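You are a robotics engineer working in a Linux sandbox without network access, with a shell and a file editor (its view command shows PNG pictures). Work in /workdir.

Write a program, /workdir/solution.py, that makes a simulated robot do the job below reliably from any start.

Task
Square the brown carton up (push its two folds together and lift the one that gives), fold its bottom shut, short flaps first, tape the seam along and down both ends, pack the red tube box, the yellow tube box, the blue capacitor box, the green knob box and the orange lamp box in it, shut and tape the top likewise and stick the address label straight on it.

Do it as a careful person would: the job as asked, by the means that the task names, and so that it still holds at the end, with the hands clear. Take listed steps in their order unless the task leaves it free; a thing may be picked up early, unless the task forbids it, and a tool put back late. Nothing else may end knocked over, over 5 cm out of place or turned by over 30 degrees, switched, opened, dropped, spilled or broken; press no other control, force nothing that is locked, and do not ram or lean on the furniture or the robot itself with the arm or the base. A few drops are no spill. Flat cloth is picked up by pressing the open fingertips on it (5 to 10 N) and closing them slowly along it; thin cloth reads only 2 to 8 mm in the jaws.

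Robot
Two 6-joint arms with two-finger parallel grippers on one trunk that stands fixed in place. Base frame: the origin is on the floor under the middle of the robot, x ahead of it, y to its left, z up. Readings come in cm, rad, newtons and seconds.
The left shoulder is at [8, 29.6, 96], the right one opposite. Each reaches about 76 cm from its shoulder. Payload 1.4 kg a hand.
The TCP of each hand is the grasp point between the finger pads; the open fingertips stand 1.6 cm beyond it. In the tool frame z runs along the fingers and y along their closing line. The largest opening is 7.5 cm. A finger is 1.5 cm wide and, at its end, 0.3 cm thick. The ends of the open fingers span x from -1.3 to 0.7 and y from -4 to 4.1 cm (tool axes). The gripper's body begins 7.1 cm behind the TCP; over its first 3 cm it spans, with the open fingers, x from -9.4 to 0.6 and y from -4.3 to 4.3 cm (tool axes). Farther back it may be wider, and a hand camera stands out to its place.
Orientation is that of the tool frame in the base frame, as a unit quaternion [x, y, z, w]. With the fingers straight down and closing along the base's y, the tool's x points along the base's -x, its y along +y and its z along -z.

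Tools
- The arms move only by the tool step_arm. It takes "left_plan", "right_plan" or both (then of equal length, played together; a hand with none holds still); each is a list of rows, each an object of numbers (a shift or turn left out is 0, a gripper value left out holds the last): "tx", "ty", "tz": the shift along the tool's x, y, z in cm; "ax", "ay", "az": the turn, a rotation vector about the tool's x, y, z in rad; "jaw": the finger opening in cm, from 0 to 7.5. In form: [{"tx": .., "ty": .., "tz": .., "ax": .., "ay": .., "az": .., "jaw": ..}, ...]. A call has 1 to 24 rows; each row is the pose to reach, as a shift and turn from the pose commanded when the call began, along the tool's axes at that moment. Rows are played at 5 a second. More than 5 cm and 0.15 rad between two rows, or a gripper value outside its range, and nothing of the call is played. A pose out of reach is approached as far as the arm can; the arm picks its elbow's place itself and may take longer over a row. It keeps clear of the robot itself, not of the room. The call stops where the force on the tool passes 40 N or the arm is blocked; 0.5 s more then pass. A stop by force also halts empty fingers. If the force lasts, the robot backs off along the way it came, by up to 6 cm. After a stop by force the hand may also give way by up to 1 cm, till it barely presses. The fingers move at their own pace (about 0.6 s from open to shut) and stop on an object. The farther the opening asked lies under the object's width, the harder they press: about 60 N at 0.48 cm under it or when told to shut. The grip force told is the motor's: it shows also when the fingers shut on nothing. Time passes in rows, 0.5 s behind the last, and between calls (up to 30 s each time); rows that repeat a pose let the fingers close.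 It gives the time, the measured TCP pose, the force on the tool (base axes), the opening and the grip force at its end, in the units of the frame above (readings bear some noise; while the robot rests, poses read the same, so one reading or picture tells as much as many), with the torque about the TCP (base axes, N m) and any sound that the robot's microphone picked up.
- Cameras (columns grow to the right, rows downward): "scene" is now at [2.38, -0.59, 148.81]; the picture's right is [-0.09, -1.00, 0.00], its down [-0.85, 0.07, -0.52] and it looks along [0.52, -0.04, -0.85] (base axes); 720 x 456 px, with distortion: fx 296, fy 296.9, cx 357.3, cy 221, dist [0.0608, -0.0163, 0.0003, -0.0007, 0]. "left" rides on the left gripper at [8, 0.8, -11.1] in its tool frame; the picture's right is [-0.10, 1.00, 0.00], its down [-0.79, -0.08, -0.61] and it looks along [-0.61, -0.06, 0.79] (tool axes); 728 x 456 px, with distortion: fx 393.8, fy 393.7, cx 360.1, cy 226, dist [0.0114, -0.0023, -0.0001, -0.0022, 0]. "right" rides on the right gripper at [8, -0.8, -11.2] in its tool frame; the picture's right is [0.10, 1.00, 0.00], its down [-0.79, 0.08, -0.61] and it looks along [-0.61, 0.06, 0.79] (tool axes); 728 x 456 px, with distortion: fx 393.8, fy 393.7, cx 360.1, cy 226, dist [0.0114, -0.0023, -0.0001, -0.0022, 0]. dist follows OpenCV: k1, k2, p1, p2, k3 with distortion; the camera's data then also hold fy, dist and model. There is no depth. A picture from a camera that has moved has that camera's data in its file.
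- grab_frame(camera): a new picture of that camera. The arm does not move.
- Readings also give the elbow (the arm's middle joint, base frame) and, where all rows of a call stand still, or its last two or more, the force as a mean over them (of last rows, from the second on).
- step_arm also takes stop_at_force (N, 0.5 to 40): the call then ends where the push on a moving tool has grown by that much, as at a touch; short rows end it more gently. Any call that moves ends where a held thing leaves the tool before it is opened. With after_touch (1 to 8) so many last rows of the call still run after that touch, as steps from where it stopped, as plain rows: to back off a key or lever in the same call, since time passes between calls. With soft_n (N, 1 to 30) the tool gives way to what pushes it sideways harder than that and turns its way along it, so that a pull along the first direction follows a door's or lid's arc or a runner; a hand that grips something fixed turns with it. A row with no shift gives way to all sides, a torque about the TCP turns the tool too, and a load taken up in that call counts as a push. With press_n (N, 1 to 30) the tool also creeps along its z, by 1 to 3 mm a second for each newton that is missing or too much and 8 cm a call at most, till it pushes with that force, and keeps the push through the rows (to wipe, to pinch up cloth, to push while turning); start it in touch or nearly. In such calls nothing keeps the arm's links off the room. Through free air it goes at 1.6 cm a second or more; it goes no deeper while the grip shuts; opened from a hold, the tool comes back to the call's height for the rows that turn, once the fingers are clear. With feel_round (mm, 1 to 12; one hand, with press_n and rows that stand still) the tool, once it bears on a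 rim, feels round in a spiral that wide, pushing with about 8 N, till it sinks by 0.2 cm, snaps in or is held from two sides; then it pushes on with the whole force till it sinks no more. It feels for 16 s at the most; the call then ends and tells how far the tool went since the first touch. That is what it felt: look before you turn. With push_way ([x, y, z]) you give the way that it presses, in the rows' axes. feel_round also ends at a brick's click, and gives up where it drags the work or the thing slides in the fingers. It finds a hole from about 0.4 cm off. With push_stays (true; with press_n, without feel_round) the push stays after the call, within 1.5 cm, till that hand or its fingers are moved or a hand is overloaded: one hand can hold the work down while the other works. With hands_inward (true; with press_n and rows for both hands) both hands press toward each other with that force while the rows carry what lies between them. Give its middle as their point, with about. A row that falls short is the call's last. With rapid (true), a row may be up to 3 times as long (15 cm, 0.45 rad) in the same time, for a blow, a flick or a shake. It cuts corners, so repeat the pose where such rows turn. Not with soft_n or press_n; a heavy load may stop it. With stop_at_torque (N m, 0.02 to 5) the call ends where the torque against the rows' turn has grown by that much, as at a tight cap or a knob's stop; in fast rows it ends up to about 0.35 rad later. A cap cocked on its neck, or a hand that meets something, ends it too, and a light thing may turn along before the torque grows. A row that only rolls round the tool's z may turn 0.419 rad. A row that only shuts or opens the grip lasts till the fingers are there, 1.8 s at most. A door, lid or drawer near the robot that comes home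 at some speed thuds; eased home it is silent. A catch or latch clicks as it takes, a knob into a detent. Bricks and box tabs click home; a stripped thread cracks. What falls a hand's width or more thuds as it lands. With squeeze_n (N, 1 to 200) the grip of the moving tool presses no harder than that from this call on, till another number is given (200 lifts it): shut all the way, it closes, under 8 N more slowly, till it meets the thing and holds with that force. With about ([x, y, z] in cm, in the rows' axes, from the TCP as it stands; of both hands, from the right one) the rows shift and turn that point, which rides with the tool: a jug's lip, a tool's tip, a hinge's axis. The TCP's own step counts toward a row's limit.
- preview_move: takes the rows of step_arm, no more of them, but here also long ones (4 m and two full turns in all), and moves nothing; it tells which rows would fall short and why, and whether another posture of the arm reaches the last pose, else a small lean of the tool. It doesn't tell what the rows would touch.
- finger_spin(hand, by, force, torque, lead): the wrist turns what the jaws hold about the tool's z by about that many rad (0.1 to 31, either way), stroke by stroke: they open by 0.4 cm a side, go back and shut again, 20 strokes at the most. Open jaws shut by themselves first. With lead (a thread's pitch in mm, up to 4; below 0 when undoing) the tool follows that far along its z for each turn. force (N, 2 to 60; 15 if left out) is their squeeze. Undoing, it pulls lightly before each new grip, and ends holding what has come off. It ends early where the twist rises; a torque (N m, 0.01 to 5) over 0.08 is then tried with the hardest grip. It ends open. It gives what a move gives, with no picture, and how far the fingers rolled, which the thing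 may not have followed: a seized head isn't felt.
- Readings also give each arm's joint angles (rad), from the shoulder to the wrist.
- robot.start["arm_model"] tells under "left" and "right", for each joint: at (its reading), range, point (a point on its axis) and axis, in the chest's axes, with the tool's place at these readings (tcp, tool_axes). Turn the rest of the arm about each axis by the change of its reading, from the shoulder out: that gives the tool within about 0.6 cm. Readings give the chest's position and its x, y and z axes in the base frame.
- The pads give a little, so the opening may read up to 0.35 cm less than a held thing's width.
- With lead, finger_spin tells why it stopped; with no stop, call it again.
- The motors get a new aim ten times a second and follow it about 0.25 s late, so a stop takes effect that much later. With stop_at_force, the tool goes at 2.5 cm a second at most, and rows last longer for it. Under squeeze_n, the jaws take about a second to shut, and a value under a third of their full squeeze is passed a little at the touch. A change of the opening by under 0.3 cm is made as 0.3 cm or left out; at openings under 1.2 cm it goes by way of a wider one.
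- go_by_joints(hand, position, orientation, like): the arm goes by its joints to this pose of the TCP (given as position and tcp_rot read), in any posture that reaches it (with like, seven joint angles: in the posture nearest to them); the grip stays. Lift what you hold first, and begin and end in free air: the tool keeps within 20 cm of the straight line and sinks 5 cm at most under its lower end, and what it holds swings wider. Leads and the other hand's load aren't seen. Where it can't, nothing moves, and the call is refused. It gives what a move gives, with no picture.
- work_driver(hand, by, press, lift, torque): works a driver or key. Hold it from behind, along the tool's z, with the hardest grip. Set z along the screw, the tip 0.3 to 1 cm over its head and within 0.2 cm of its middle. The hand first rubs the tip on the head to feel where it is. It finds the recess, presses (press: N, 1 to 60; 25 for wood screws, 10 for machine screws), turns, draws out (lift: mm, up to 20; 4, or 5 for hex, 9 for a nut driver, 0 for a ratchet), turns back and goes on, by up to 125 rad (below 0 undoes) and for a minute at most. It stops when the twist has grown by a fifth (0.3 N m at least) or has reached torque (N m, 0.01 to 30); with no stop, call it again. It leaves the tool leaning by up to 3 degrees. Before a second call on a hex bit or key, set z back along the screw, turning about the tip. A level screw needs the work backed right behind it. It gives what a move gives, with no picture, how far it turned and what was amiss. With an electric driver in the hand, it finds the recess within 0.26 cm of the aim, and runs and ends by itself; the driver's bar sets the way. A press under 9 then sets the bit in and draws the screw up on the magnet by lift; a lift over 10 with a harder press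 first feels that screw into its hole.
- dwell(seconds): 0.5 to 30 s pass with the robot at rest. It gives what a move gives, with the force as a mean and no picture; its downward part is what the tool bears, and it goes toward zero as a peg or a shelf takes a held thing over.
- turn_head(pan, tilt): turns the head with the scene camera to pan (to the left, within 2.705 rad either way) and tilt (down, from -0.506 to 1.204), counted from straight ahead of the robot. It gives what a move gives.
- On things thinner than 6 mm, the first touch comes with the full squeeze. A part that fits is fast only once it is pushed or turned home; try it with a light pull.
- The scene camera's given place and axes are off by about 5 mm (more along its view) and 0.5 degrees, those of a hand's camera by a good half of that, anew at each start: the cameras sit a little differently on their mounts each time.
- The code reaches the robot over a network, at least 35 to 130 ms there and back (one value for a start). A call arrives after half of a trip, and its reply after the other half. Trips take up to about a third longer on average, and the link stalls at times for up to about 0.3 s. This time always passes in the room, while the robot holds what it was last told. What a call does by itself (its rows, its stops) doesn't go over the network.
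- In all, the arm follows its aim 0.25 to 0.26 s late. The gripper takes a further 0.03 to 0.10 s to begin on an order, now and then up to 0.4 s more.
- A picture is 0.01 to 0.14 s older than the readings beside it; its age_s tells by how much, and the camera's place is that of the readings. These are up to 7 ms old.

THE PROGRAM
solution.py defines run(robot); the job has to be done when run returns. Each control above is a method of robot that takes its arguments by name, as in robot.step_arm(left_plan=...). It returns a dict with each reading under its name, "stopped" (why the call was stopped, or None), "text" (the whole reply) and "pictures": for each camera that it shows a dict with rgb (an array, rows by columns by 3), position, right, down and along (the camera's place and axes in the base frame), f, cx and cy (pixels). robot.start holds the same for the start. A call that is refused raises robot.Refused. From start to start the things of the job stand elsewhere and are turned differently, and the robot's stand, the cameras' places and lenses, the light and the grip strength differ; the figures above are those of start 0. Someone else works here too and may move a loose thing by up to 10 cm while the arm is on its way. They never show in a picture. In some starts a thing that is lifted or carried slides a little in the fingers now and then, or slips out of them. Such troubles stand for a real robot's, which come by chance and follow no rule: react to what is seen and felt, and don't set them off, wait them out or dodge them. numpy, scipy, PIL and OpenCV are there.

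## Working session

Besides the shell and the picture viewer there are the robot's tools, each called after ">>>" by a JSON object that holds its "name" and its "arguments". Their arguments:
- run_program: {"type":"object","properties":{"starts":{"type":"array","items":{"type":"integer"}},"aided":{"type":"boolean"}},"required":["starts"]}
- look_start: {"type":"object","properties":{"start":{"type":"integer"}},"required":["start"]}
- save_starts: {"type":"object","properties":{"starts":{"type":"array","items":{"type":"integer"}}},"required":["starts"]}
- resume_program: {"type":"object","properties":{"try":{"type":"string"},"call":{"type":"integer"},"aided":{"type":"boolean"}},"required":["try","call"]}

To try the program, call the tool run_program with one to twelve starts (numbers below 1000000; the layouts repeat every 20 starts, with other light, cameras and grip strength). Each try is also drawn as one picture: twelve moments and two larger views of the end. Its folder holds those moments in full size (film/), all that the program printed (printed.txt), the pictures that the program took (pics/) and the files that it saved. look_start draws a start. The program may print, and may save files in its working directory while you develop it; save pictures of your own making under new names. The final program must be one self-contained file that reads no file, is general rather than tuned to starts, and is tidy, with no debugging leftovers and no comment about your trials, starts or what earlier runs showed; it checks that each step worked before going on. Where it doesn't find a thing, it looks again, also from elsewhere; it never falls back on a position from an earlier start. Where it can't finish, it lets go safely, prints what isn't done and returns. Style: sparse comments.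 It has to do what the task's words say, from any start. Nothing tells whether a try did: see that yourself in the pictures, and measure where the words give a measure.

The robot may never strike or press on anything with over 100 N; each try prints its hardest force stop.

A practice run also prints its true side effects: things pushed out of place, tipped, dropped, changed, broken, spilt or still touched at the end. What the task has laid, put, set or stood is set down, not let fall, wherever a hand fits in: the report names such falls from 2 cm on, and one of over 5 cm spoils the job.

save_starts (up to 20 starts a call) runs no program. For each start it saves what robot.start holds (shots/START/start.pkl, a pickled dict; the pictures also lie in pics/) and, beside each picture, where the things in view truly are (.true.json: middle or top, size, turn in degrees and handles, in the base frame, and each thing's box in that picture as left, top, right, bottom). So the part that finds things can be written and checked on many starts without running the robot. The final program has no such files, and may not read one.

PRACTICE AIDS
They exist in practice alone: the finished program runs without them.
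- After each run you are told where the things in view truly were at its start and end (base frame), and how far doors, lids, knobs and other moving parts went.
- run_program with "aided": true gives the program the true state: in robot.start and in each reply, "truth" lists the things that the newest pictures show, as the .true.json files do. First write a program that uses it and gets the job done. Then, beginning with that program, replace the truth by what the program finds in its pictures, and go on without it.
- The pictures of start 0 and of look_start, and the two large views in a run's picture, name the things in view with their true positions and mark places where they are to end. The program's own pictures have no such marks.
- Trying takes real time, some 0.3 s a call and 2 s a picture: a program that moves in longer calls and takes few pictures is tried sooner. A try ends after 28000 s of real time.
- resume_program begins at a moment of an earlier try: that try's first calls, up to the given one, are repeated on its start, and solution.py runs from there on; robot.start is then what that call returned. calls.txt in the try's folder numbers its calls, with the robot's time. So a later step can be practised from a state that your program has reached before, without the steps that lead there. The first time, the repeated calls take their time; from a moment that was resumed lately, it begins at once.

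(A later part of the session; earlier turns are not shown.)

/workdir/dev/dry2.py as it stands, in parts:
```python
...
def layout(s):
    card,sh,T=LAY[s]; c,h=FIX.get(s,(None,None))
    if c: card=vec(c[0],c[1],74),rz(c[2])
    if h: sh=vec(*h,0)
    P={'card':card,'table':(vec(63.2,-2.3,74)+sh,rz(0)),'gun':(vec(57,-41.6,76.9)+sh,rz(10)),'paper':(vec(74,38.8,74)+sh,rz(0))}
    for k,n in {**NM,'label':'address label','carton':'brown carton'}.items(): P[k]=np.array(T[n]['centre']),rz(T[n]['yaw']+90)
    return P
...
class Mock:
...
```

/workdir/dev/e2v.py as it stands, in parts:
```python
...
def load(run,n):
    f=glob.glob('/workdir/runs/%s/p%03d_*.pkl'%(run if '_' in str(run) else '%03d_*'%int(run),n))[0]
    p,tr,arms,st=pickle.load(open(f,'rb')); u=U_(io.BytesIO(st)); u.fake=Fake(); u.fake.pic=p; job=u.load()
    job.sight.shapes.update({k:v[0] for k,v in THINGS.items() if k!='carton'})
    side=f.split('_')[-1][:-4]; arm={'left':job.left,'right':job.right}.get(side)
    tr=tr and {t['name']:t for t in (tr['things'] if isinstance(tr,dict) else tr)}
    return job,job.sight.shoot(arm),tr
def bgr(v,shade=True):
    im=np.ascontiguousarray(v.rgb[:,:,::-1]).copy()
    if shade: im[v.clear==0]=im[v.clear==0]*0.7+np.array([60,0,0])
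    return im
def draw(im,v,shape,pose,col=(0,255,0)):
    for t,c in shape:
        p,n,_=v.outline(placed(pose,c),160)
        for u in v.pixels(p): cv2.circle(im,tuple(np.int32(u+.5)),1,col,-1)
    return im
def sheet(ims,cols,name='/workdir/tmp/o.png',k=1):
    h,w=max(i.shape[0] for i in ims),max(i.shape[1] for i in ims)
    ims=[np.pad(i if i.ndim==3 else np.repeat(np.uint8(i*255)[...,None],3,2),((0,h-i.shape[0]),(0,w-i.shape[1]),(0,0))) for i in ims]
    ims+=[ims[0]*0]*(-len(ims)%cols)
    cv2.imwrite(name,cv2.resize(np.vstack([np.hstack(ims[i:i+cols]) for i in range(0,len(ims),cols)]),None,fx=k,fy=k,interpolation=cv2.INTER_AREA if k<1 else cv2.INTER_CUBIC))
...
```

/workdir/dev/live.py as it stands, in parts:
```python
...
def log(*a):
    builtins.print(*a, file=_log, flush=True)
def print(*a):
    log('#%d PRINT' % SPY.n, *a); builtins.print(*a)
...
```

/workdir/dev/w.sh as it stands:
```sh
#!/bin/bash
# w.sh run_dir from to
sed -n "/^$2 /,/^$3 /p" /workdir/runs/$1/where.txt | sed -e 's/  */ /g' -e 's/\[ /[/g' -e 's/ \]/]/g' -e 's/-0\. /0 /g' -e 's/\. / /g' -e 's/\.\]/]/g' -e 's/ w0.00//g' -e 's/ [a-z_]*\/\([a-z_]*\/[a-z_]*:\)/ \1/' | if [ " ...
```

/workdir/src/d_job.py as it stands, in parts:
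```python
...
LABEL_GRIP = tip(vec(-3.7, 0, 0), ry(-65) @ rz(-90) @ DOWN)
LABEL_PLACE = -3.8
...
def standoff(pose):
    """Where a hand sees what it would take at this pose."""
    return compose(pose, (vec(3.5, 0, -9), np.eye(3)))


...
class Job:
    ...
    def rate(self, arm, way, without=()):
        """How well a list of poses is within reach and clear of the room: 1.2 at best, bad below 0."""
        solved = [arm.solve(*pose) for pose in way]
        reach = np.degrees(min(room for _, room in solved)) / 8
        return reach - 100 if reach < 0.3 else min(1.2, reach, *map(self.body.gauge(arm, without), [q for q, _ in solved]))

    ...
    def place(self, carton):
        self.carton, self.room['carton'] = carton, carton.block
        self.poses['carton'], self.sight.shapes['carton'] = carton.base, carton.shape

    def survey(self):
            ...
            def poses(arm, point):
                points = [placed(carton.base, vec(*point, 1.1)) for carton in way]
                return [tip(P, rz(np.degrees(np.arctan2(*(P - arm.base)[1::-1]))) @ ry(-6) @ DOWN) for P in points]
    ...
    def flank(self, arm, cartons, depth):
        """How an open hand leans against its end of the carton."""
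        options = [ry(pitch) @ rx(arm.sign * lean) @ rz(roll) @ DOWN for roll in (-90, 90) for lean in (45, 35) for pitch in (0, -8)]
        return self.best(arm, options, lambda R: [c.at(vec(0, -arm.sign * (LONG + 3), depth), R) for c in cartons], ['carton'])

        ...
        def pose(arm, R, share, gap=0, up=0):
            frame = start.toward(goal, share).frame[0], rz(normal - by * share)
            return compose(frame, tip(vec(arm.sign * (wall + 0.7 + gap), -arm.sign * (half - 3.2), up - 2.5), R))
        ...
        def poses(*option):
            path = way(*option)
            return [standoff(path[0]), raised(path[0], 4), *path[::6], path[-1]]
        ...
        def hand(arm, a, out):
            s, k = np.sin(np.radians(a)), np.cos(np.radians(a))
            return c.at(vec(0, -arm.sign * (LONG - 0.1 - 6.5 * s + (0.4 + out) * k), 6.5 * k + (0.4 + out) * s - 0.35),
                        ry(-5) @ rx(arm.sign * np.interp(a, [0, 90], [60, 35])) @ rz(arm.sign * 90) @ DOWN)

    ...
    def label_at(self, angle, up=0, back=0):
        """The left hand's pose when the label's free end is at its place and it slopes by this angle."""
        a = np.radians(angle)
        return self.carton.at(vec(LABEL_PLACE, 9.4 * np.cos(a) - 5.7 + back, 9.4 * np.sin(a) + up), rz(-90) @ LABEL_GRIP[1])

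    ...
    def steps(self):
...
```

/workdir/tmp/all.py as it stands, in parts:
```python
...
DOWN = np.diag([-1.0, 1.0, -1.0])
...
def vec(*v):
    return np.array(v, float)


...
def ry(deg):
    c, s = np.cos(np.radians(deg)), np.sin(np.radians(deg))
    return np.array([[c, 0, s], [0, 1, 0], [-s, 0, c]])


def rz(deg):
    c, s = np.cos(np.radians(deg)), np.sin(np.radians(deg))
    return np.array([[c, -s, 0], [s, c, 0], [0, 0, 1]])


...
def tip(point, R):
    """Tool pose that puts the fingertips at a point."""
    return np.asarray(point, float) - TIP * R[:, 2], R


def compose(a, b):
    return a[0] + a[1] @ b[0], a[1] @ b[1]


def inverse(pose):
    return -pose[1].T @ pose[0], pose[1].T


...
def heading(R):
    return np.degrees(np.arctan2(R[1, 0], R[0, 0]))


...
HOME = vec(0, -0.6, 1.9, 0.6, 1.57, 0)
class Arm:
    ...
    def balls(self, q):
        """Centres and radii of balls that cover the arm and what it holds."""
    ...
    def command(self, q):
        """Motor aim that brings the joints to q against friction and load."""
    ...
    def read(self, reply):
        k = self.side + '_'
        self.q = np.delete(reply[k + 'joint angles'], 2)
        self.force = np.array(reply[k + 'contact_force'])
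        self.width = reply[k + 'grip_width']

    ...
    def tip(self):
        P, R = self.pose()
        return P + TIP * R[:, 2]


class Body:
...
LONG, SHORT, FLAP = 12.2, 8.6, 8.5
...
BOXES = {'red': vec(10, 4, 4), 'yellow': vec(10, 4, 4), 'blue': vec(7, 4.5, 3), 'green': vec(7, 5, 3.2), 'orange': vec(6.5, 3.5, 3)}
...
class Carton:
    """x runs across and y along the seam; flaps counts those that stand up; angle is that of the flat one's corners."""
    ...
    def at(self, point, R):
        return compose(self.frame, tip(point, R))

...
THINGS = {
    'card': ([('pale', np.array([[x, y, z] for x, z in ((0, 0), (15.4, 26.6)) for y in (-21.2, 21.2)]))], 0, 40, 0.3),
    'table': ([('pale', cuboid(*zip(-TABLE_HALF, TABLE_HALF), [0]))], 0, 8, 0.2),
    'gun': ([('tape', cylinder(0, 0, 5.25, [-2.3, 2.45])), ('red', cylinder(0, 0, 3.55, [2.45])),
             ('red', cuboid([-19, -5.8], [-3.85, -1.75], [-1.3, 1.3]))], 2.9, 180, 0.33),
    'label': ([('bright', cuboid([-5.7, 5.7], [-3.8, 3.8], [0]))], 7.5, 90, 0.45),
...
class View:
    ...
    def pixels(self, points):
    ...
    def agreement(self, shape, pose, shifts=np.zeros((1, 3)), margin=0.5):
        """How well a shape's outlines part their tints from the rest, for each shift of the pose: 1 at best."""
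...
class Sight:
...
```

View /workdir/tmp/o.png

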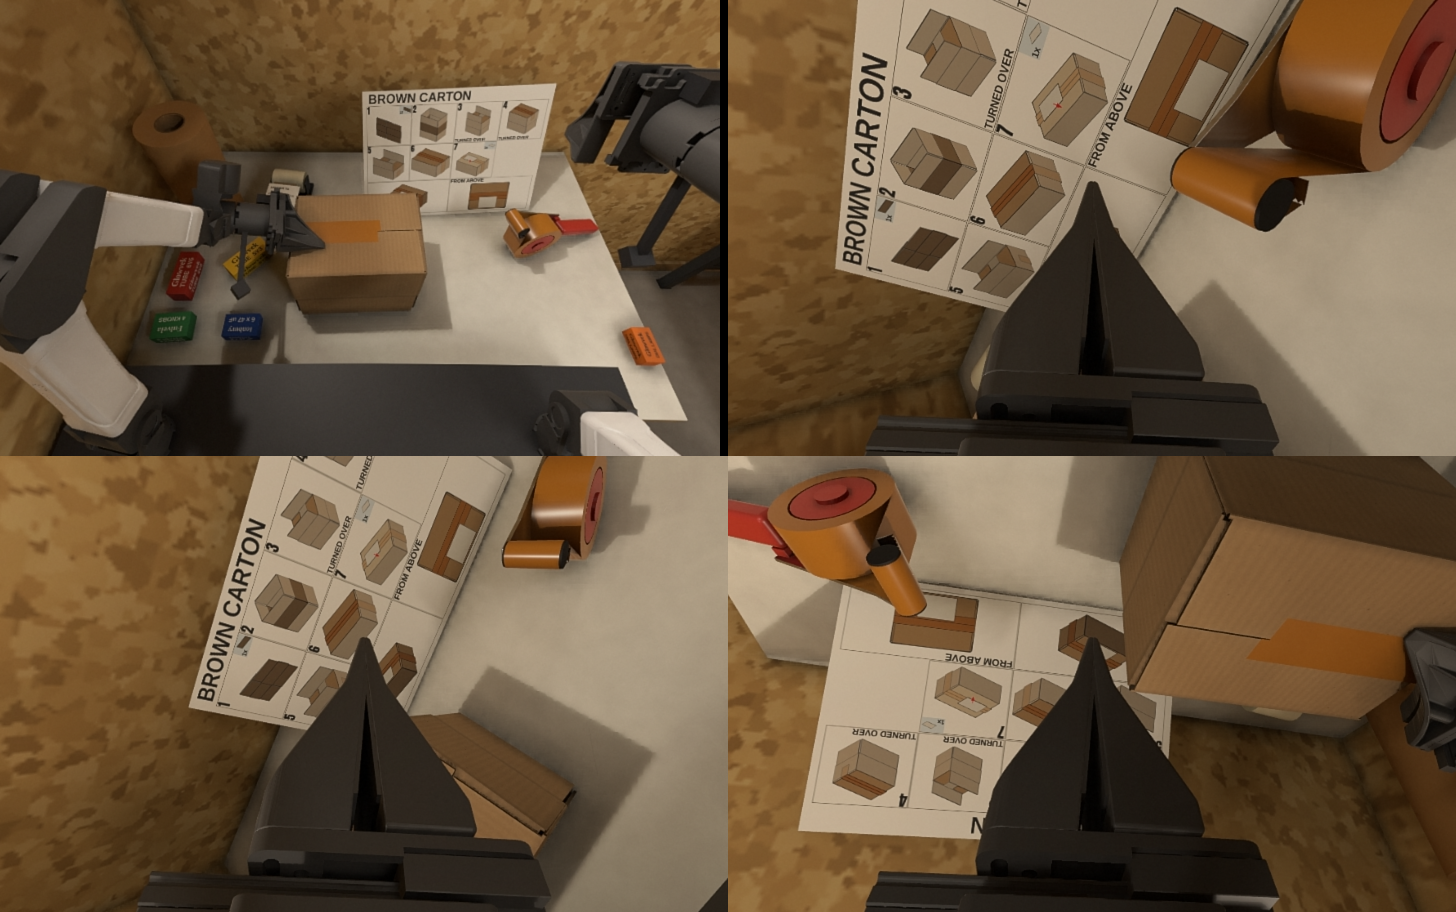

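```bash
cd /workdir && grep -H "left the tool\|thud" runs/*/log.txt runs/*/printed.txt 2>/dev/null | grep -v PRINT | sed -e 's/  */ /g' | cut -c1-170 | head -40; for d in runs/0{62,67,68,74,76}_*; do echo -n "$d "; grep -c "t=.* \(put_aside\|pack_box\|strip\|park_gun\|return_gun\)" $d/log.txt; done
```

```text
runs/053_start10/log.txt:#331 STOP step_arm stopped in row 5 (left hand): the held thing left the tool; the commanded pose is now the measured one | time_s: 615.5 left_po
runs/068_start0/log.txt:#237 square_up/rest:855 heard: thud
runs/068_start0/log.txt:#315 square_up/rest:855 heard: thud
runs/068_start11/log.txt:#186 square_up/rest:855 heard: thud
runs/068_start11/log.txt:#228 square_up/rest:855 heard: thud
runs/068_start15/log.txt:#206 square_up:1086 heard: thud
runs/068_start18/log.txt:#55 STOP park_gun/take_gun:1507 stopped in row 8 (right hand): the held thing left the tool; the commanded pose is now the measured one | [ 0.3 -
runs/075_start18/log.txt:#499 strip/take_gun/reach_for:1010 heard: thud, thud
runs/076_start17/log.txt:#319 STOP tried/strip/take_gun:1550 stopped in row 7 (right hand): the held thing left the tool; the commanded pose is now the measured one | [0.
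runs/076_start18/log.txt:#398 STOP tried/strip/take_gun:1550 stopped in row 8 (right hand): the held thing left the tool; the commanded pose is now the measured one | [-0
runs/076_start8/log.txt:#475 STOP tape_half/tried/strip:1625 stopped in row 10 (right hand): the held thing left the tool; the commanded pose is now the measured one | [-
runs/076_start8/log.txt:#475 tape_half/tried/strip:1625 heard: thud
runs/053_start10/printed.txt:<run_path>.Failed: stopped in row 5 (left hand): the held thing left the tool; the commanded pose is now the measured one
runs/068_start18/printed.txt:Trying again: stopped in row 8 (right hand): the held thing left the tool; the commanded pose is now the measured one
runs/076_start17/printed.txt:Trying again: stopped in row 7 (right hand): the held thing left the tool; the commanded pose is now the measured one
runs/076_start18/printed.txt:Trying again: stopped in row 8 (right hand): the held thing left the tool; the commanded pose is now the measured one
runs/076_start8/printed.txt:Trying again: stopped in row 10 (right hand): the held thing left the tool; the commanded pose is now the measured one
runs/062_start11 5
runs/067_start3 11
runs/068_start0 7
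runs/068_start11 5
runs/068_start15 6
runs/068_start18 7
runs/068_start3 5
runs/068_start8 6
runs/074_start0 17
runs/074_start11 10
runs/074_start15 9
runs/074_start18 11
runs/074_start3 17
runs/074_start8 6
runs/076_start0 16
runs/076_start1 14
runs/076_start11 12
runs/076_start13 13
runs/076_start14 14
runs/076_start15 16
runs/076_start16 12
runs/076_start17 17
runs/076_start18 17
runs/076_start2 13
runs/076_start7 16
runs/076_start8 13
```

```bash
cd /workdir && sed -n 1680,1690p solution.py; dev/w.sh 076_start15 785 800 L | cut -c1-150; tail -12 runs/076_start15/log.txt | sed -e 's/  */ /g' | cut -c1-200; echo; tail -9 runs/076_start7/log.txt | sed -e 's/  */ /g' | cut -c1-200; for s in 7 0 17 18; do echo $s; grep -n "peel_label" runs/076_start$s/where.txt | cut -d: -f2- | sed -e 's/ R .*//' -e 's/  */ /g' -e 's/stick_label\///' | tail -14 | head -11; done
```

```text
        body, arm, label = self.body, self.left, self.search('label')
        P, R = compose(label, LABEL_GRIP)
        body.travel(arm, standoff((P, R)), jaw=3.5)
        body.move(arm, (P - 4 * label[1][:, 0], R), speed=1.5)
        body.settle(arm)
        body.move(arm, (P, R), speed=0.8)
        body.jaws({arm: 0}, squeeze_n=200)
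        for by, speed in (((0, 0, 2), 0.4), ((-1, 0, 3), 0.5), ((-3, 0, 4), 0.7), ((-6, 0, 4), 1)):
            body.shift(arm, label[1] @ by, speed=speed)
        del self.room['label']
        arm.held = np.array([[0, -1, 6, 4], [0, -2, 9, 4]])
785 2029 search/rest:867 L [37.5 30.5 118.9] e[-0.7 0.6 1.5] f[-1 0 -2]
786 2029 sweep/shoot:726 L [37.5 30.5 118.9] e[-0.7 0.6 1.5] f[-1 0 -2]
787 2029 look/shoot:726 L [37.5 30.5 118.9] e[-0.7 0.6 1.5] f[-1 0 -2]
788 2029 sweep/shoot:726 L [37.5 30.5 118.9] e[-0.7 0.6 1.5] f[-1 0 -2]
789 2036 stick_label/peel_label:1682 L [47.3 21.1 98.7] e[6.6 7.1 13.4] f[0 1 3]
790 2041 stick_label/peel_label:1682 L [40.6 14.1 85.1] e[-0.2 0 -0.2] f[0 0 4]
791 2042 stick_label/peel_label:1682 L [40.7 14.2 85.5] e[0 0.2 0.2] f[0 0 4] w3.48
792 2043 stick_label/peel_label:1683 L [47 10.6 85.3] e[1.4 -1.1 3.8] f[-8 4 12] w3.42
793 2044 stick_label/peel_label:1684 L [46.9 10.6 84.9] e[1.3 -1 3.4] f[-8 2 22] w3.35
794 2045 stick_label/peel_label:1684 L [46.8 10.6 84.3] e[1.2 -1.1 2.8] f[-7 4 26] w3.29
795 2047 stick_label/peel_label:1685 L [51.3 9.4 84.2] e[1.8 -3.3 2.7] f[-10 2 23] w3.34
796 2049 stick_label/peel_label:1686 L [51.5 9.1 83.7] e[2 -3.6 2.2] f[0 1 0]
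797 2049 L [51.5 9.1 83.7] e[0 0 0] f[0 1 0]
798 2050 give_up/recover:877 L [48.7 8.5 90.9] e[0.1 -0.2 -0.3] f[4 -4 -2]
799 2056 recover/rest:867 L [50.1 22.8 107.4] e[11.9 -7.1 -10.1] f[0 0 -4]
800 2060 recover/rest:867 L [38.5 29.5 118] e[0.3 -0.4 0.6] f[1 -1 -5]
#762 t=1984 return_gun
#768 gun right [ 46.9 -50.6 53.6] 0.62 err [-0.4 0.1 0. -1.4] tilt 0
#783 t=2023 search gun
#786 t=2029 stick_label
#787 carton upright 0 [37.7 -5.3 19.4] moved [0. 0. 0.] 0.91 err [-0.4 -0.1 0.4] z 79.2 tilt 90 btf=90 bw=92 ftf=90 rtf=90 rw=88
#787 t=2029 search label
#796 STOP stick_label/peel_label:1686 stopped in row 1 (left hand): the arm was blocked (hand on something outside); the commanded pose is now the measured one | [-0.5 1.3 0.5] [ 0.2 -0.7 -1.3]
#796 PRINT Stopped: stopped in row 1 (left hand): the arm was blocked (hand on something outside); the commanded pose is now the measured one
script:1861 | stick_label:1698 | peel_label:1686
#797 pic scene btf=90 bw=92 fbf=90 ftf=90 lbf=90 ltf=90 lw=88 rtf=90 rw=88
#797 t=2049 recover
END #801 t=2061 real 2199

#784 carton upright 0 [39.7 -0.4 20. ] moved [0. 0. 0.] 0.90 err [-0.3 0.5 -0. ] z 79.2 tilt 90 btf=90 ltf=90 rtf=90
#784 t=2042 search label
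#800 pic scene btf=90 bw=88 fbf=90 ftf=90 lbf=90 ltf=90 lw=92 rtf=90
#844 carton upright 0 [41.8 -1.1 -8.6] moved [ 2. -0.7 -28.6] 0.76 err [0. 0.9 2.4] z 79.2 tilt 90 btf=90 ftf=90 ltf=90 rtf=90 rw=92
#844 PRINT Stopped: the label is not straight on the carton
script:1861 | stick_label:1724
#845 pic scene btf=90 ftf=90 ltf=90 rtf=90 rw=92
#845 t=2148 recover
END #845 t=2148 real 2245
7
786 2048 peel_label:1682 L [52.3 25.6 99.4] e[ 1.6 4.4 14. ] f[1. 1. 2.] w0.00
787 2053 peel_label:1682 L [50.3 21.4 84.7] e[-0.3 0.2 -0.6] f[2. 2. 4.] w0.00
788 2054 peel_label:1682 L [50.4 21.4 84.8] e[-0.3 0.2 -0.5] f[2. 0. 2.] w3.50
789 2055 peel_label:1683 L [56.1 17.1 85. ] e[ 1.6 -0.1 3.5] f[-5. 5. 11.] w3.43
790 2056 peel_label:1684 L [56. 17.1 84.9] e[ 1.5 -0.2 3.4] f[-1. 4. 14.] w3.40
791 2057 peel_label:1684 L [55.9 17.2 84.7] e[ 1.4 -0.1 3.2] f[-1. 5. 17.] w3.33
792 2059 peel_label:1685 L [59.7 14.8 84.5] e[ 1.3 -2.1 3. ] f[-9. 4. 17.] w3.37
793 2060 peel_label:1686 L [58.8 15.3 81.4] e[ 0.3 -1.7 -0.1] f[-3. 0. 8.] w0.00
794 2062 peel_label:1688 L [57.7 15.8 81.5] e[-0.8 -1.1 -2. ] f[ 5. -4. -0.] w0.00
795 2064 peel_label:1688 L [54.1 17.6 79.9] e[-3.4 0.6 -6.6] f[ 6. -0. -4.] w0.00
796 2066 peel_label:1688 L [51.5 17.8 84.4] e[-3. 0.5 -6.1] f[ 6. -2. -4.] w0.00
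0
811 2030 peel_label:1682 L [55.5 31.3 99.1] e[-1.2 0.9 13.8] f[ 0. -1. 4.] w0.00
812 2033 peel_label:1682 L [56.5 30.1 84.8] e[-0.2 -0.3 -0.5] f[ 2. -2. 4.] w0.00
813 2035 peel_label:1682 L [56.6 29.9 85.2] e[-0. -0.4 -0.1] f[-1. 0. 0.] w3.50
814 2036 peel_label:1683 L [59.2 25.4 81.5] e[ 0.1 -0.1 0. ] f[-5. 2. 5.] w3.50
815 2037 peel_label:1684 L [59.2 25.6 81.7] e[0.1 0. 0.2] f[ 1. -2. 4.] w3.50
816 2038 peel_label:1684 L [59. 25.4 81.4] e[-0.2 -0.1 -0.1] f[ 2. -0. 2.] w3.50
817 2040 peel_label:1685 L [63.1 24.3 81.9] e[0.3 0.3 0.4] f[-6. 2. 4.] w3.50
818 2040 peel_label:1686 L [63.3 24.2 82.3] e[0.5 0.2 0.8] f[-7. 1. 4.] w0.03
819 2042 peel_label:1688 L [62.9 24.2 83.4] e[ 0.1 0.2 -0.1] f[ 6. 0. -6.] w0.03
820 2044 peel_label:1688 L [61.9 24.2 86.5] e[ 0. -0.2 -0. ] f[ 7. -2. -5.] w0.03
821 2046 peel_label:1688 L [59.2 25.2 90.7] e[ 0. -0.4 0.2] f[ 6. -1. -2.] w0.03
17
811 2085 peel_label:1682 L [54.3 15.8 85.1] e[-0.2 -0. -0.2] f[ 0. -1. 4.] w0.00
812 2086 peel_label:1682 L [54.3 15.9 85.3] e[-0.1 0. -0. ] f[ 0. -0. 3.] w3.49
813 2088 peel_label:1683 L [59.4 13.1 81.5] e[ 0.1 -0.2 0. ] f[-5. 3. 4.] w3.49
814 2088 peel_label:1684 L [59.3 13.3 81.6] e[0.1 0. 0.1] f[-7. 3. 4.] w3.49
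815 2089 peel_label:1684 L [59.2 13.4 81.6] e[0. 0.1 0.1] f[ 1. -2. 3.] w3.49
816 2091 peel_label:1685 L [63.2 14.3 81.8] e[0.1 0.2 0.3] f[-8. 4. 5.] w3.49
817 2092 peel_label:1686 L [63.4 14.2 82.4] e[0.3 0.1 0.9] f[-7. 2. 4.] w0.02
818 2094 peel_label:1688 L [63.1 14.3 82.9] e[-0.1 0.2 -0.6] f[ 6. -5. -5.] w0.02
819 2096 peel_label:1688 L [62. 14.1 85.9] e[-0.1 0.2 -0.6] f[ 7. -4. -4.] w0.02
820 2098 peel_label:1688 L [59.3 13.5 90.2] e[ 0.1 0.2 -0.3] f[ 8. -3. -4.] w0.02
821 2100 peel_label:1688 L [53.3 12.1 94.4] e[-0.1 0.1 -0.1] f[ 7. -4. -2.] w0.02
18
807 2064 peel_label:1682 L [55.5 27.7 98.4] e[-0.6 3.2 13.1] f[1. 1. 4.] w0.00
808 2068 peel_label:1682 L [55.8 24.8 84.9] e[-0.2 0.3 -0.4] f[2. 0. 3.] w0.00
809 2069 peel_label:1682 L [55.9 24.8 85.2] e[-0.2 0.3 -0.1] f[1. 0. 3.] w3.50
810 2070 peel_label:1683 L [60.3 21.1 81.6] e[0. 0.1 0.1] f[-6. 3. 3.] w3.50
811 2071 peel_label:1684 L [60.2 20.9 81.4] e[ 0. -0.1 -0.1] f[2. 1. 3.] w3.50
812 2072 peel_label:1684 L [60.1 21.2 81.3] e[-0.1 0.2 -0.2] f[2. 1. 4.] w3.50
813 2074 peel_label:1685 L [64.3 20.8 81.6] e[ 0. -0.2 0.1] f[-8. 1. 3.] w3.50
814 2075 peel_label:1686 L [64.5 20.7 82.1] e[ 0.3 -0.3 0.6] f[-9. 1. 4.] w0.02
815 2077 peel_label:1688 L [64.2 20.9 83. ] e[-0. -0.1 -0.5] f[ 7. -3. -5.] w0.02
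816 2079 peel_label:1688 L [63.2 21.2 86.3] e[-0. 0.2 -0.2] f[ 7. -1. -4.] w0.02
817 2081 peel_label:1688 L [60.2 21.2 90.5] e[-0. 0.2 -0. ] f[ 7. -2. -2.] w0.02
```

```bash
cd /workdir && cat > tmp/q3.py <<'E'
import sys; sys.argv=['x']
exec(open('dev/dry2.py').read().split("if __name__")[0])
def setup(s):
    P=layout(s); robot=Mock(); robot.start=pickle.load(open(f'/workdir/shots/{s}/start.pkl','rb')); body=Body(robot); body.note=lambda r:r
    body.travel=lambda *a,**k:None
    sight=Sight(body); sight.calibrate=lambda:[]
    def spot(name,views,reach=None): sight.poses.setdefault(name,P[name]); return True
    sight.spot=spot; sight.flat_carton=lambda v:Carton('flat',*P['carton'][0][:2],heading(P['carton'][1]))
    job=Job(body,sight); job.survey()
    for a in job.arms: a.goal=HOME.copy(); a.q=HOME.copy()
    return job
if __name__=='__main__':
  for s in range(20):
    job=setup(s); L=job.left; L.width=3.5
    for b in BOXES: del job.room[b]
    label=job.poses['label']; o=''
    for roll in (-90,90):
        g=tip(vec(-3.7,0,0),ry(-65)@rz(roll)@DOWN); P,R=compose(label,g)
        for dy in (2,0,-4,-8):
            x,y,yaw=job.aslant; job.place(Carton('upright',x,y+dy,yaw))
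            o+=' %5.1f'%job.rate(L,[standoff((P,R)),(P-4*label[1][:,0],R),(P,R)],['label','feeder'])
        o+=' |'
    print('%2d'%s,np.r_[label[0][:2],heading(label[1])],np.array(job.aslant),o)
E
python3 tmp/q3.py
```

```text
 0 [ 66.3  22.7 -23. ] [39.5 -3.  19. ]    1.2   1.2   1.2   1.2 |   1.2   1.2   1.2   1.2 |
 1 [62.4 16.6  9. ] [39.5 -3.  19. ]   -2.1  -1.4  -0.1   1.2 |  -0.6  -0.1   0.6   0.9 |
 2 [75.3 12.4 11. ] [39.5 -3.  19. ]    1.2   1.2   1.2   1.2 |   1.1   1.1   1.1   1.1 |
 3 [ 65.6  25.6 -18. ] [39.5 -3.  19. ]    1.2   1.2   1.2   1.2 |   1.2   1.2   1.2   1.2 |
 4 [64.6 17.5 31. ] [39.5 -3.  19. ]    0.3   0.3   0.8   1.2 | -102.5 -102.5 -102.5 -102.5 |
 5 [61.7 16.6 15. ] [39.5 -3.  19. ]   -2.2  -1.5  -0.5   1.1 | -99.9 -99.9 -99.9 -99.9 |
 6 [69.3 23.1  4. ] [39.5 -3.  19. ]    1.2   1.2   1.2   1.2 |   1.2   1.2   1.2   1.2 |
 7 [62.3 16.4 -5. ] [38.5 -3.  19. ]   -1.8  -1.1   1.2   1.2 |   0.6   0.6   1.2   1.2 |
 8 [52.5 18.1 -8. ] [37 -3 19]   -2.1  -0.2   0.9   0.9 |   0.6   0.7   0.7   0.7 |
 9 [69.5 18.6 -8. ] [39.5 -3.  19. ]    1.2   1.2   1.2   1.2 |   1.2   1.2   1.2   1.2 |
10 [68.5 20.8  0. ] [39.5 -3.  19. ]    1.2   1.2   1.2   1.2 |   1.2   1.2   1.2   1.2 |
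11 [69.2 28.  -2. ] [39.5 -3.  19. ]    1.2   1.2   1.2   1.2 |   1.2   1.2   1.2   1.2 |
12 [63.5 15.8  0. ] [39.5 -3.  19. ]   -1.7  -1.1   0.2   1.2 |   0.3   0.6   0.6   1.2 |
13 [ 59.5  25.1 -25. ] [39.5 -3.  19. ]    0.9   0.9   0.9   0.9 |   1.2   1.2   1.2   1.2 |
14 [63.5 15.8  0. ] [39.5 -3.  19. ]   -1.7  -1.1   0.2   1.2 |   0.3   0.6   0.6   1.2 |
15 [53.4 13.5 14. ] [37. -5. 19.]   -4.2  -3.6  -3.5  -0.7 | -101.5 -101.5 -101.5 -101.5 |
16 [58.5 30.8  0. ] [39.5 -3.  19. ]    1.2   1.2   1.2   1.2 |   1.2   1.2   1.2   1.2 |
17 [66.6 14.7 12. ] [39.5 -3.  19. ]   -0.0   0.4   0.9   1.2 |   0.4   0.6   0.7   0.7 |
18 [68.5 20.8  0. ] [39.5 -3.  19. ]    1.2   1.2   1.2   1.2 |   1.2   1.2   1.2   1.2 |
19 [68.3 29.6  1. ] [39.5 -3.  19. ]    1.2   1.2   1.2   1.2 |   1.2   1.2   1.2   1.2 |
```

```bash
cd /workdir && cat > tmp/q4.py <<'E'
exec(open('tmp/q3.py').read().split("if __name__=='__main__':")[0])
for s in (15,1):
    job=setup(s); L,Rr=job.arms
    for b in BOXES: del job.room[b]
    label=job.poses['label']; P,R=compose(label,LABEL_GRIP)
    print('layout',s)
    for x in (35,37,40):
      for yaw in (0,10,19,30,45):
        o=''
        for y in (-3,-7,-11,-15,-19):
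            c=Carton('upright',x,y,yaw); job.place(c); L.width=3.5
            a=job.rate(L,[standoff((P,R)),(P-4*label[1][:,0],R),(P,R)],['label','feeder']); L.width=0
            b=job.rate(L,[job.label_at(37,5),job.label_at(37),job.label_at(5),job.label_at(10,4,5)],['carton','label'])
            G=Rr.hand(70,30); Rr.width=0
            d=job.rate(Rr,[c.at(vec(LABEL_PLACE+u,v,0.3),G) for u in (-2.4,2.4) for v in (-5,5.6)],['carton'])
            L.width=Rr.width=6
            e=min(job.rate(arm,[c.at(vec(0,-arm.sign*(LONG+3),-2.5),job.flank(arm,[c],-2.5))],['carton','label']) for arm in job.arms)
            o+=' | %4.1f %4.1f %4.1f %4.1f'%tuple(max(v,-9) for v in (a,b,d,e))
        print(x,'%2d'%yaw,o)
E
python3 tmp/q4.py
```

```text
layout 15
35  0  | -4.4 -9.0  1.2  1.2 | -3.5 -9.0  1.2  1.2 | -1.5 -9.0  1.2  1.2 |  1.2  0.5  1.2  1.2 |  1.2  1.0  1.2  1.2
35 10  | -3.5 -9.0  1.2  1.2 | -3.5  1.0  1.2  1.2 | -2.3  1.2  1.2  1.2 |  1.2  1.2  1.2  1.2 |  1.2  1.2  1.2  1.2
35 19  | -3.5  0.3  1.2  1.2 | -3.5  0.3  1.2  1.2 | -3.3  0.3  1.2  1.2 |  0.5  0.3  1.2  1.2 |  1.2  0.3  1.2  1.2
35 30  | -3.5 -1.0  1.2  0.6 | -3.5 -1.0  1.2  0.6 | -1.6 -1.0  1.2  0.6 |  0.6 -1.0  1.2  0.6 |  1.2 -1.0  1.2  0.6
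35 45  | -3.5 -1.5  1.2 -0.4 | -2.2 -1.5  1.2 -9.0 |  0.3 -1.5  1.2 -9.0 |  1.2 -1.5  0.5 -9.0 |  1.2 -1.5 -9.0 -9.0
37  0  | -4.4 -9.0  1.2  1.2 | -3.5 -9.0  1.2  1.2 | -1.5 -9.0  1.2  1.2 |  1.2 -9.0  1.2  1.2 |  1.2  0.7  1.2  1.2
37 10  | -4.4 -9.0  1.2  1.2 | -3.5  0.8  1.2  1.2 | -1.9  1.2  1.2  1.2 |  1.2  1.2  1.2  1.2 |  1.2  1.2  1.2  1.2
37 19  | -4.2  1.0  1.2  1.2 | -3.5  1.2  1.2  1.2 | -2.6  1.2  1.2  1.2 |  1.2  1.2  1.2  1.2 |  1.2  1.2  1.2  1.2
37 30  | -3.5  0.8  1.2  1.2 | -3.5  0.8  1.2  1.2 | -3.3  0.8  1.2  1.2 | -0.2  0.8  1.2  1.2 |  1.2  0.8  1.2  0.5
37 45  | -3.5 -0.1  1.2 -9.0 | -3.5 -0.1  1.2 -9.0 | -0.8 -0.1  1.2 -9.0 |  1.2 -0.1  0.5 -9.0 |  1.2 -0.1 -9.0 -9.0
40  0  | -4.4 -9.0  1.2  1.2 | -3.5 -9.0  1.2  1.2 | -1.5 -9.0  1.2  1.2 |  1.2 -9.0  1.2  1.2 |  1.2  0.4  1.2  1.2
40 10  | -4.4 -9.0  1.2  1.2 | -3.5  0.4  1.2  1.2 | -1.4  1.0  1.2  1.2 |  1.2  1.2  1.2  1.2 |  1.2  1.2  1.2  1.2
40 19  | -4.4  1.2  1.2  1.2 | -3.5  1.2  1.2  1.2 | -2.0  1.2  1.2  1.2 |  1.2  1.2  1.2  1.2 |  1.2  1.2  1.2  1.2
40 30  | -4.4  1.2  1.2  1.2 | -3.6  1.2  1.2  1.2 | -2.4  1.2  1.2  1.0 |  0.9  1.2  1.2 -9.0 |  1.2  1.2  1.2 -9.0
40 45  | -4.0  1.2  1.2 -9.0 | -3.5  1.2  1.2 -9.0 | -2.9  1.2  1.2 -9.0 |  0.1  1.2  0.5 -9.0 |  1.2  1.2 -9.0 -9.0
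layout 1
35  0  | -0.5 -9.0  1.2  1.2 |  0.7 -9.0  1.2  1.2 |  1.2 -9.0  1.2  1.2 |  1.2  0.5  1.2  1.2 |  1.2  1.0  1.2  1.2
35 10  | -0.0 -9.0  1.2  1.2 |  1.0  1.0  1.2  1.2 |  1.2  1.2  1.2  1.2 |  1.2  1.2  1.2  1.2 |  1.2  1.2  1.2  1.2
35 19  |  0.8  0.3  1.2  1.2 |  1.2  0.3  1.2  1.2 |  1.2  0.3  1.2  1.2 |  1.2  0.3  1.2  1.2 |  1.2  0.3  1.2  1.2
35 30  |  1.2 -1.0  1.2  0.6 |  1.2 -1.0  1.2  0.6 |  1.2 -1.0  1.2  0.6 |  1.2 -1.0  1.2  0.6 |  1.2 -1.0  1.2  0.6
35 45  |  1.2 -1.5  1.2 -0.4 |  1.2 -1.5  1.2 -9.0 |  1.2 -1.5  1.2 -9.0 |  1.2 -1.5  0.5 -9.0 |  1.2 -1.5 -9.0 -9.0
37  0  | -1.6 -9.0  1.2  1.2 | -0.8 -9.0  1.2  1.2 |  1.2 -9.0  1.2  1.2 |  1.2 -9.0  1.2  1.2 |  1.2  0.7  1.2  1.2
37 10  | -0.5 -9.0  1.2  1.2 |  0.5  0.8  1.2  1.2 |  1.2  1.2  1.2  1.2 |  1.2  1.2  1.2  1.2 |  1.2  1.2  1.2  1.2
37 19  | -0.2  1.0  1.2  1.2 |  0.7  1.2  1.2  1.2 |  1.2  1.2  1.2  1.2 |  1.2  1.2  1.2  1.2 |  1.2  1.2  1.2  1.2
37 30  |  0.7  0.8  1.2  1.2 |  1.2  0.8  1.2  1.2 |  1.2  0.8  1.2  1.2 |  1.2  0.8  1.2  1.2 |  1.2  0.8  1.2  0.5
37 45  |  1.2 -0.1  1.2 -9.0 |  1.2 -0.1  1.2 -9.0 |  1.2 -0.1  1.2 -9.0 |  1.2 -0.1  0.5 -9.0 |  1.2 -0.1 -9.0 -9.0
40  0  | -3.5 -9.0  1.2  1.2 | -1.0 -9.0  1.2  1.2 |  1.2 -9.0  1.2  1.2 |  1.2 -9.0  1.2  1.2 |  1.2  0.4  1.2  1.2
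40 10  | -3.1 -9.0  1.2  1.2 | -2.3  0.4  1.2  1.2 |  1.2  1.0  1.2  1.2 |  1.2  1.2  1.2  1.2 |  1.2  1.2  1.2  1.2
40 19  | -1.9  1.2  1.2  1.2 | -0.6  1.2  1.2  1.2 |  1.2  1.2  1.2  1.2 |  1.2  1.2  1.2  1.2 |  1.2  1.2  1.2  1.2
40 30  | -0.7  1.2  1.2  1.2 |  0.3  1.2  1.2  1.2 |  1.2  1.2  1.2  1.0 |  1.2  1.2  1.2 -9.0 |  1.2  1.2  1.2 -9.0
40 45  |  0.3  1.2  1.2 -9.0 |  1.2  1.2  1.2 -9.0 |  1.2  1.2  1.2 -9.0 |  1.2  1.2  0.5 -9.0 |  1.2  1.2 -9.0 -9.0
```

```bash
cd /workdir && cat > tmp/q5.py <<'E'
exec(open('dev/e2v.py').read())
import re
ims=[]
for s in (0,7,17,18):
    n=[int(m) for m in re.findall(r'#(\d+) pic scene',open(f'runs/076_start{s}/log.txt').read())][0]
    job,v,tr=load(f'076_start{s}',n); im=bgr(v,False)
    lab=job.poses['label']; draw(im,v,THINGS['label'][0],lab,(0,0,255))
    P,R=job.left.pose(); hold=compose((P,R),inverse(LABEL_GRIP))
    print(s,n,job.left.width,v.agreement(THINGS['label'][0],lab),tr.get('address label'))
    u=v.pixels(vec(48,5,85)).astype(int); ims.append(cv2.resize(im[u[1]-90:u[1]+80,u[0]-130:u[0]+110],None,fx=3,fy=3,interpolation=cv2.INTER_CUBIC))
sheet(ims,2)
E
python3 tmp/q5.py
```

```text
0 825 0.03 [-0.02] {'name': 'address label', 'centre': [36.7, -2.9, 92.3], 'size': [7.6, 11.4, 0.0], 'yaw': -162.0, 'tilt': 40, 'foot_top_z': [88.9, 95.7]}
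7 800 0.0 [0.71] {'name': 'address label', 'centre': [62.3, 16.4, 81.5], 'size': [7.6, 11.4, 0.0], 'yaw': -95.0, 'tilt': 0, 'foot_top_z': [81.4, 81.6]}
17 825 0.02 [-0.02] {'name': 'address label', 'centre': [36.4, -2.3, 92.8], 'size': [7.6, 11.4, 0.0], 'yaw': -161.0, 'tilt': 38, 'foot_top_z': [89.5, 96.0]}
18 821 0.02 [-0.05] {'name': 'address label', 'centre': [37.0, -2.7, 92.7], 'size': [7.6, 11.4, 0.0], 'yaw': -160.0, 'tilt': 39, 'foot_top_z': [89.3, 96.0]}
```

View /workdir/tmp/o.png

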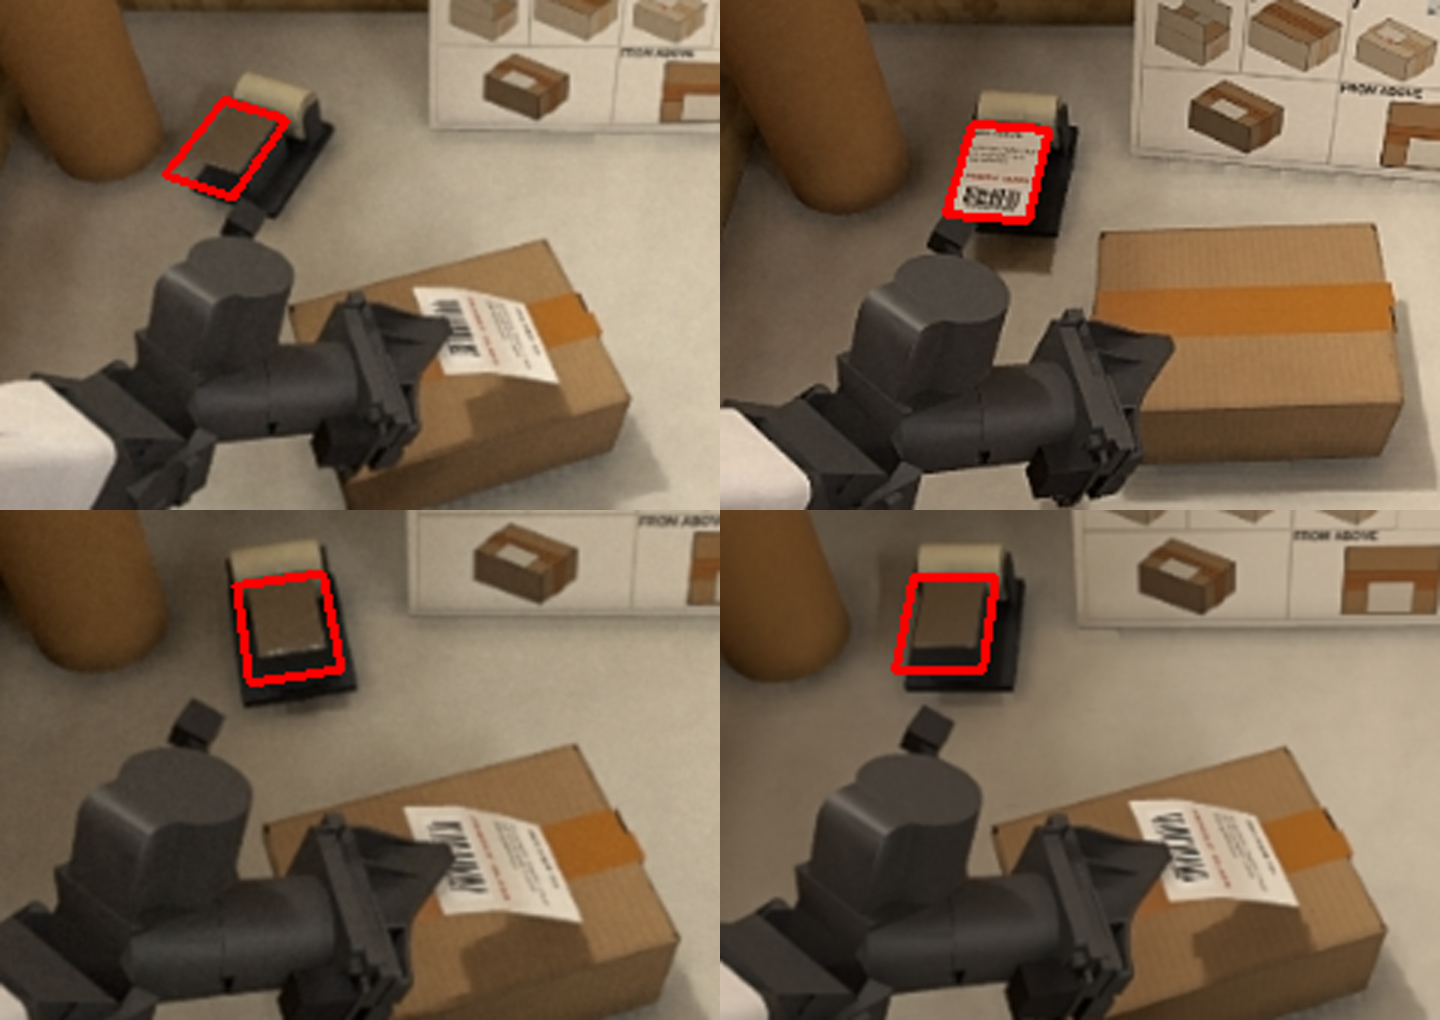

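```bash
cd /workdir && cat > tmp/q6.py <<'E'
import re,glob
for f in sorted(glob.glob('runs/076_*/log.txt')):
    L=open(f).read(); 
    parts=re.split(r'(#\d+ t=\d+ strip [\d.]+)',L)
    for k in range(1,len(parts),2):
        head,body=parts[k],parts[k+1]; prev=parts[k-1]
        c=re.findall(r'carton (\w+) 0 \[\s*(\S+)\s+(\S+)\s+(\S+?)\s*\]',L[:L.index(head)])[-1]
        body=re.split(r't=\d+ (?:turn_round|stand_upright|return_gun)',body)[0]
        T=re.findall(r'TRUE \[\s*(\S+)',body); R=re.findall(r'roller \[\s*(\S+)',body); H=re.findall(r'\]\s+((?:rip|snap|, )*) w',body); P=re.findall(r'PRINT (.{0,60})',body)
        print(f[14:-8],head.split()[0],head.split()[-1],c[0][:3],c[3],'T',' '.join(T),'| R',' '.join(R[:3]),'|',' / '.join(h.replace('rip','r').replace('snap','S').replace(', ','') for h in H),P[0][14:] if P else '')
E
python3 tmp/q6.py | grep -v "blocked\|stopped in\|nowhere"
```

```text
0 #323 8.5 inv 21. T -0.3 -0.2 0.8 | R -0.4 -0.4 0.1 | r / r / rrr / rS 
0 #399 8.5 inv -176.2 T  | R 0.1 -0.5 -0. | rr / r / rrr / rS 
0 #656 8.5 upr 17.7 T 0.2 0.2 0.3 | R 0.2 0. 0.2 | rr / r / rrr / rS 
0 #733 8.5 upr -161.4 T 0.1 0.3 0.2 | R 0.2 -0. -0.1 | rr / r / rrr / rS 
1 #266 8.5 inv 22.2 T 0.8 1.2 1.5 | R -0. -0. 0.5 | rr / r / r / rS 
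1 #313 9 inv 21.9 T 0.5 0.7 1.4 | R -0. -0.1 0.4 | rr / rr / rrr / rS 
1 #395 8.5 inv -175.9 T 1. 0.9 1.4 | R 0.3 -0.3 0.1 | rr / r / rrr / rS 
1 #645 8.5 upr 18.7 T 0.5 0.8 0.9 | R 0.5 0.4 0.5 | rr / r / rrr / rS 
11 #287 8.5 inv 19.9 T 0.5 0.8 1.2 | R 0.6 -0.1 0.4 | rr / r / rrr / rS 
13 #308 8.5 inv 20.4 T 0. 0.1 0.8 | R -0.4 -0.5 0.2 | rr / r / rrr / rS 
13 #386 8.5 inv -178.1 T 0.8 0.1 0.8 | R 0.2 -0.6 0. | rr / r / rrr / rS 
14 #309 8.5 inv 21.1 T 0.3 0.2 1. | R 0.1 -0.5 0.3 | rr / r / rrr / rS 
14 #385 8.5 inv -177. T 0.8 0.5 1.4 | R 0.2 -0.4 0.3 | rr / r / rrr / rS 
14 #640 8.5 upr 17.9 T 0.8 0.5 0.6 | R 0.6 0.1 0.1 | rr / r / rrr / rS 
15 #296 8.5 inv 22.2 T -0.1 -0.1 0.3 | R -0.1 -0.3 0.3 | rr / r / rrr / rS 
15 #372 8.5 inv -176.4 T -0.2 -0.2 | R 0.2 -0.3 0.2 | r / rr / rrr / rS 
15 #629 8.5 upr 16.9 T 0.8 0.9 0.6 | R 0.6 0.3 0.2 | rr / r / rrr / rS 
15 #709 8.5 upr -161.1 T 0.6 0.7 0.6 | R 0.6 0.2 0.4 | rr / r / rrr / rS 
16 #281 8.5 inv 17.2 T 0.4 0.3 0.9 | R 0.1 -0.4 0.1 | rr / r / rrr / rS 
17 #325 9 inv 20.4 T -0.3 0.6 1.3 | R -0.1 -0.1 0.5 | r / r / rr / rS 
17 #401 8.5 inv -175.1 T 1. 0.6 | R 0.2 -0.3 0.2 | rr / r / rrr / rS 
17 #654 8.5 upr 17.7 T 0.8 0.7 1.1 | R 0.5 0.1 0.3 | rSrr / r / rrr / rS 
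17 #732 8.5 upr -160.6 T 0.2 0.7 0.5 | R 0.2 0.2 0.3 | rr / r / rrr / rS 
18 #304 8.5 inv 21.3 T 0.2 0.7 0.9 | R 0.1 -0. 0.1 | r / r / rrr / rS 
18 #403 9 inv -174.1 T 0.3 -0.4 0.5 | R 0.4 -0.6 -0. | rr / r / rrr / rS 
18 #653 8.5 upr 18.6 T 1.5 0.2 0.6 | R 1. -0.7 0. | rr / r / rrr / rS 
18 #729 8.5 upr -160.7 T 0.1 -0.1 -0.1 | R 0.3 -0.2 -0.1 | rr / r / rrr / rS 
2 #263 8.5 inv 19.4 T -0. 0. 0.6 | R 0.1 -0.3 0.1 | rr / rr / rrr / rS 
2 #339 8.5 inv -177.9 T 0.5 0.7 1.3 | R 0.3 -0.1 0.4 | rr / r / rrr / rS 
2 #588 8.5 upr 18.7 T 0.6 0.6 0.6 | R 0.1 -0.3 -0.1 | rr / r / rrr / rS 
7 #285 8.5 inv 17.5 T 0.9 0. 0.6 | R 0.7 -0.6 0. | rr / r / rrr / rS 
7 #362 8.5 inv -180.4 T 0.6 0. 0.9 | R 0.5 -0.4 0.2 | rr / r / rrr / rrS 
7 #618 8.5 upr 20.7 T -0.1 0.1 0.4 | R 0.1 -0.4 -0.2 | rr / r / rrr / rS 
7 #706 8.5 upr -160.3 T -0.3 0.1 0.5 | R 0.1 -0.3 -0.1 | rr / r / rrr / rS 
8 #311 8.5 inv 20.8 T 0.6 0.8 1.5 | R 0.1 -0.3 0.6 | rr / rr / rSr the tape does not take on the seam
8 #353 9 inv 20.8 T 0.5 0.7 1.3 | R 0.1 -0.3 0.5 | rr / rr / rrr / rS 
```

```bash
cd /workdir && cat > tmp/q7.py <<'E'
exec(open('dev/e2v.py').read())
job,v,tr=load('076_start14',698); b=job.body
for a in job.arms: a.width=0; a.offset*=0; a.bias*=0
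Q=eval(open('dev/x6.py').read().split('\n')[0][2:])
def info(arm,q):
    P,R,h=b.room['platform']; pts,r=arm.balls(q); d=np.abs(pts-P)-h; c=np.linalg.norm(np.maximum(d,0),axis=1)+np.minimum(d.max(1),0)-r
    k=np.argsort(c)[:2]; return [(int(i),c[i].round(2),pts[i].round(1).tolist()) for i in k]
R=job.right; R.goal=Q[24,1]
for q in Q[25:33,1]: print(info(R,R.command(q)))
a13 = vec(0.408, 0.643, 2.6878, -1.0314, 0.8737, 1.2286); a18 = vec(0.408, 0.6647, 2.7006, -0.951, 0.897, 1.2243)
print()
for q in [a13]+steps(a13,a18,5): print(info(job.left,q))
E
python3 tmp/q7.py
```

```text
[(14, np.float64(-0.73), [16.0, -11.4, 87.9]), (15, np.float64(3.06), [18.7, -12.8, 90.6])]
[(14, np.float64(-0.92), [16.2, -9.4, 87.7]), (15, np.float64(2.89), [18.8, -10.9, 90.4])]
[(14, np.float64(-0.93), [15.7, -7.9, 87.7]), (15, np.float64(2.75), [18.2, -9.6, 90.4])]
[(14, np.float64(-0.95), [15.4, -6.4, 87.7]), (15, np.float64(2.68), [17.8, -8.2, 90.4])]
[(14, np.float64(-0.96), [15.1, -4.8, 87.6]), (15, np.float64(2.66), [17.4, -6.8, 90.4])]
[(14, np.float64(-0.98), [14.9, -3.2, 87.6]), (15, np.float64(2.64), [17.1, -5.3, 90.3])]
[(14, np.float64(-1.0), [14.8, -1.7, 87.6]), (15, np.float64(2.62), [16.8, -3.9, 90.3])]
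[(14, np.float64(-1.02), [14.7, -0.1, 87.6]), (15, np.float64(2.61), [16.6, -2.4, 90.3])]

[(14, np.float64(-1.75), [17.7, 11.4, 86.8]), (15, np.float64(2.2), [21.1, 13.5, 86.6])]
[(14, np.float64(-1.87), [17.5, 11.4, 86.7]), (15, np.float64(2.02), [20.9, 13.6, 86.4])]
[(14, np.float64(-1.97), [17.3, 11.5, 86.6]), (15, np.float64(1.85), [20.7, 13.6, 86.3])]
[(14, np.float64(-2.07), [17.2, 11.5, 86.5]), (15, np.float64(1.67), [20.6, 13.7, 86.2])]
[(14, np.float64(-2.17), [17.0, 11.6, 86.4]), (15, np.float64(1.5), [20.4, 13.8, 86.0])]
[(14, np.float64(-2.26), [16.9, 11.6, 86.3]), (15, np.float64(1.32), [20.2, 13.8, 85.9])]
```

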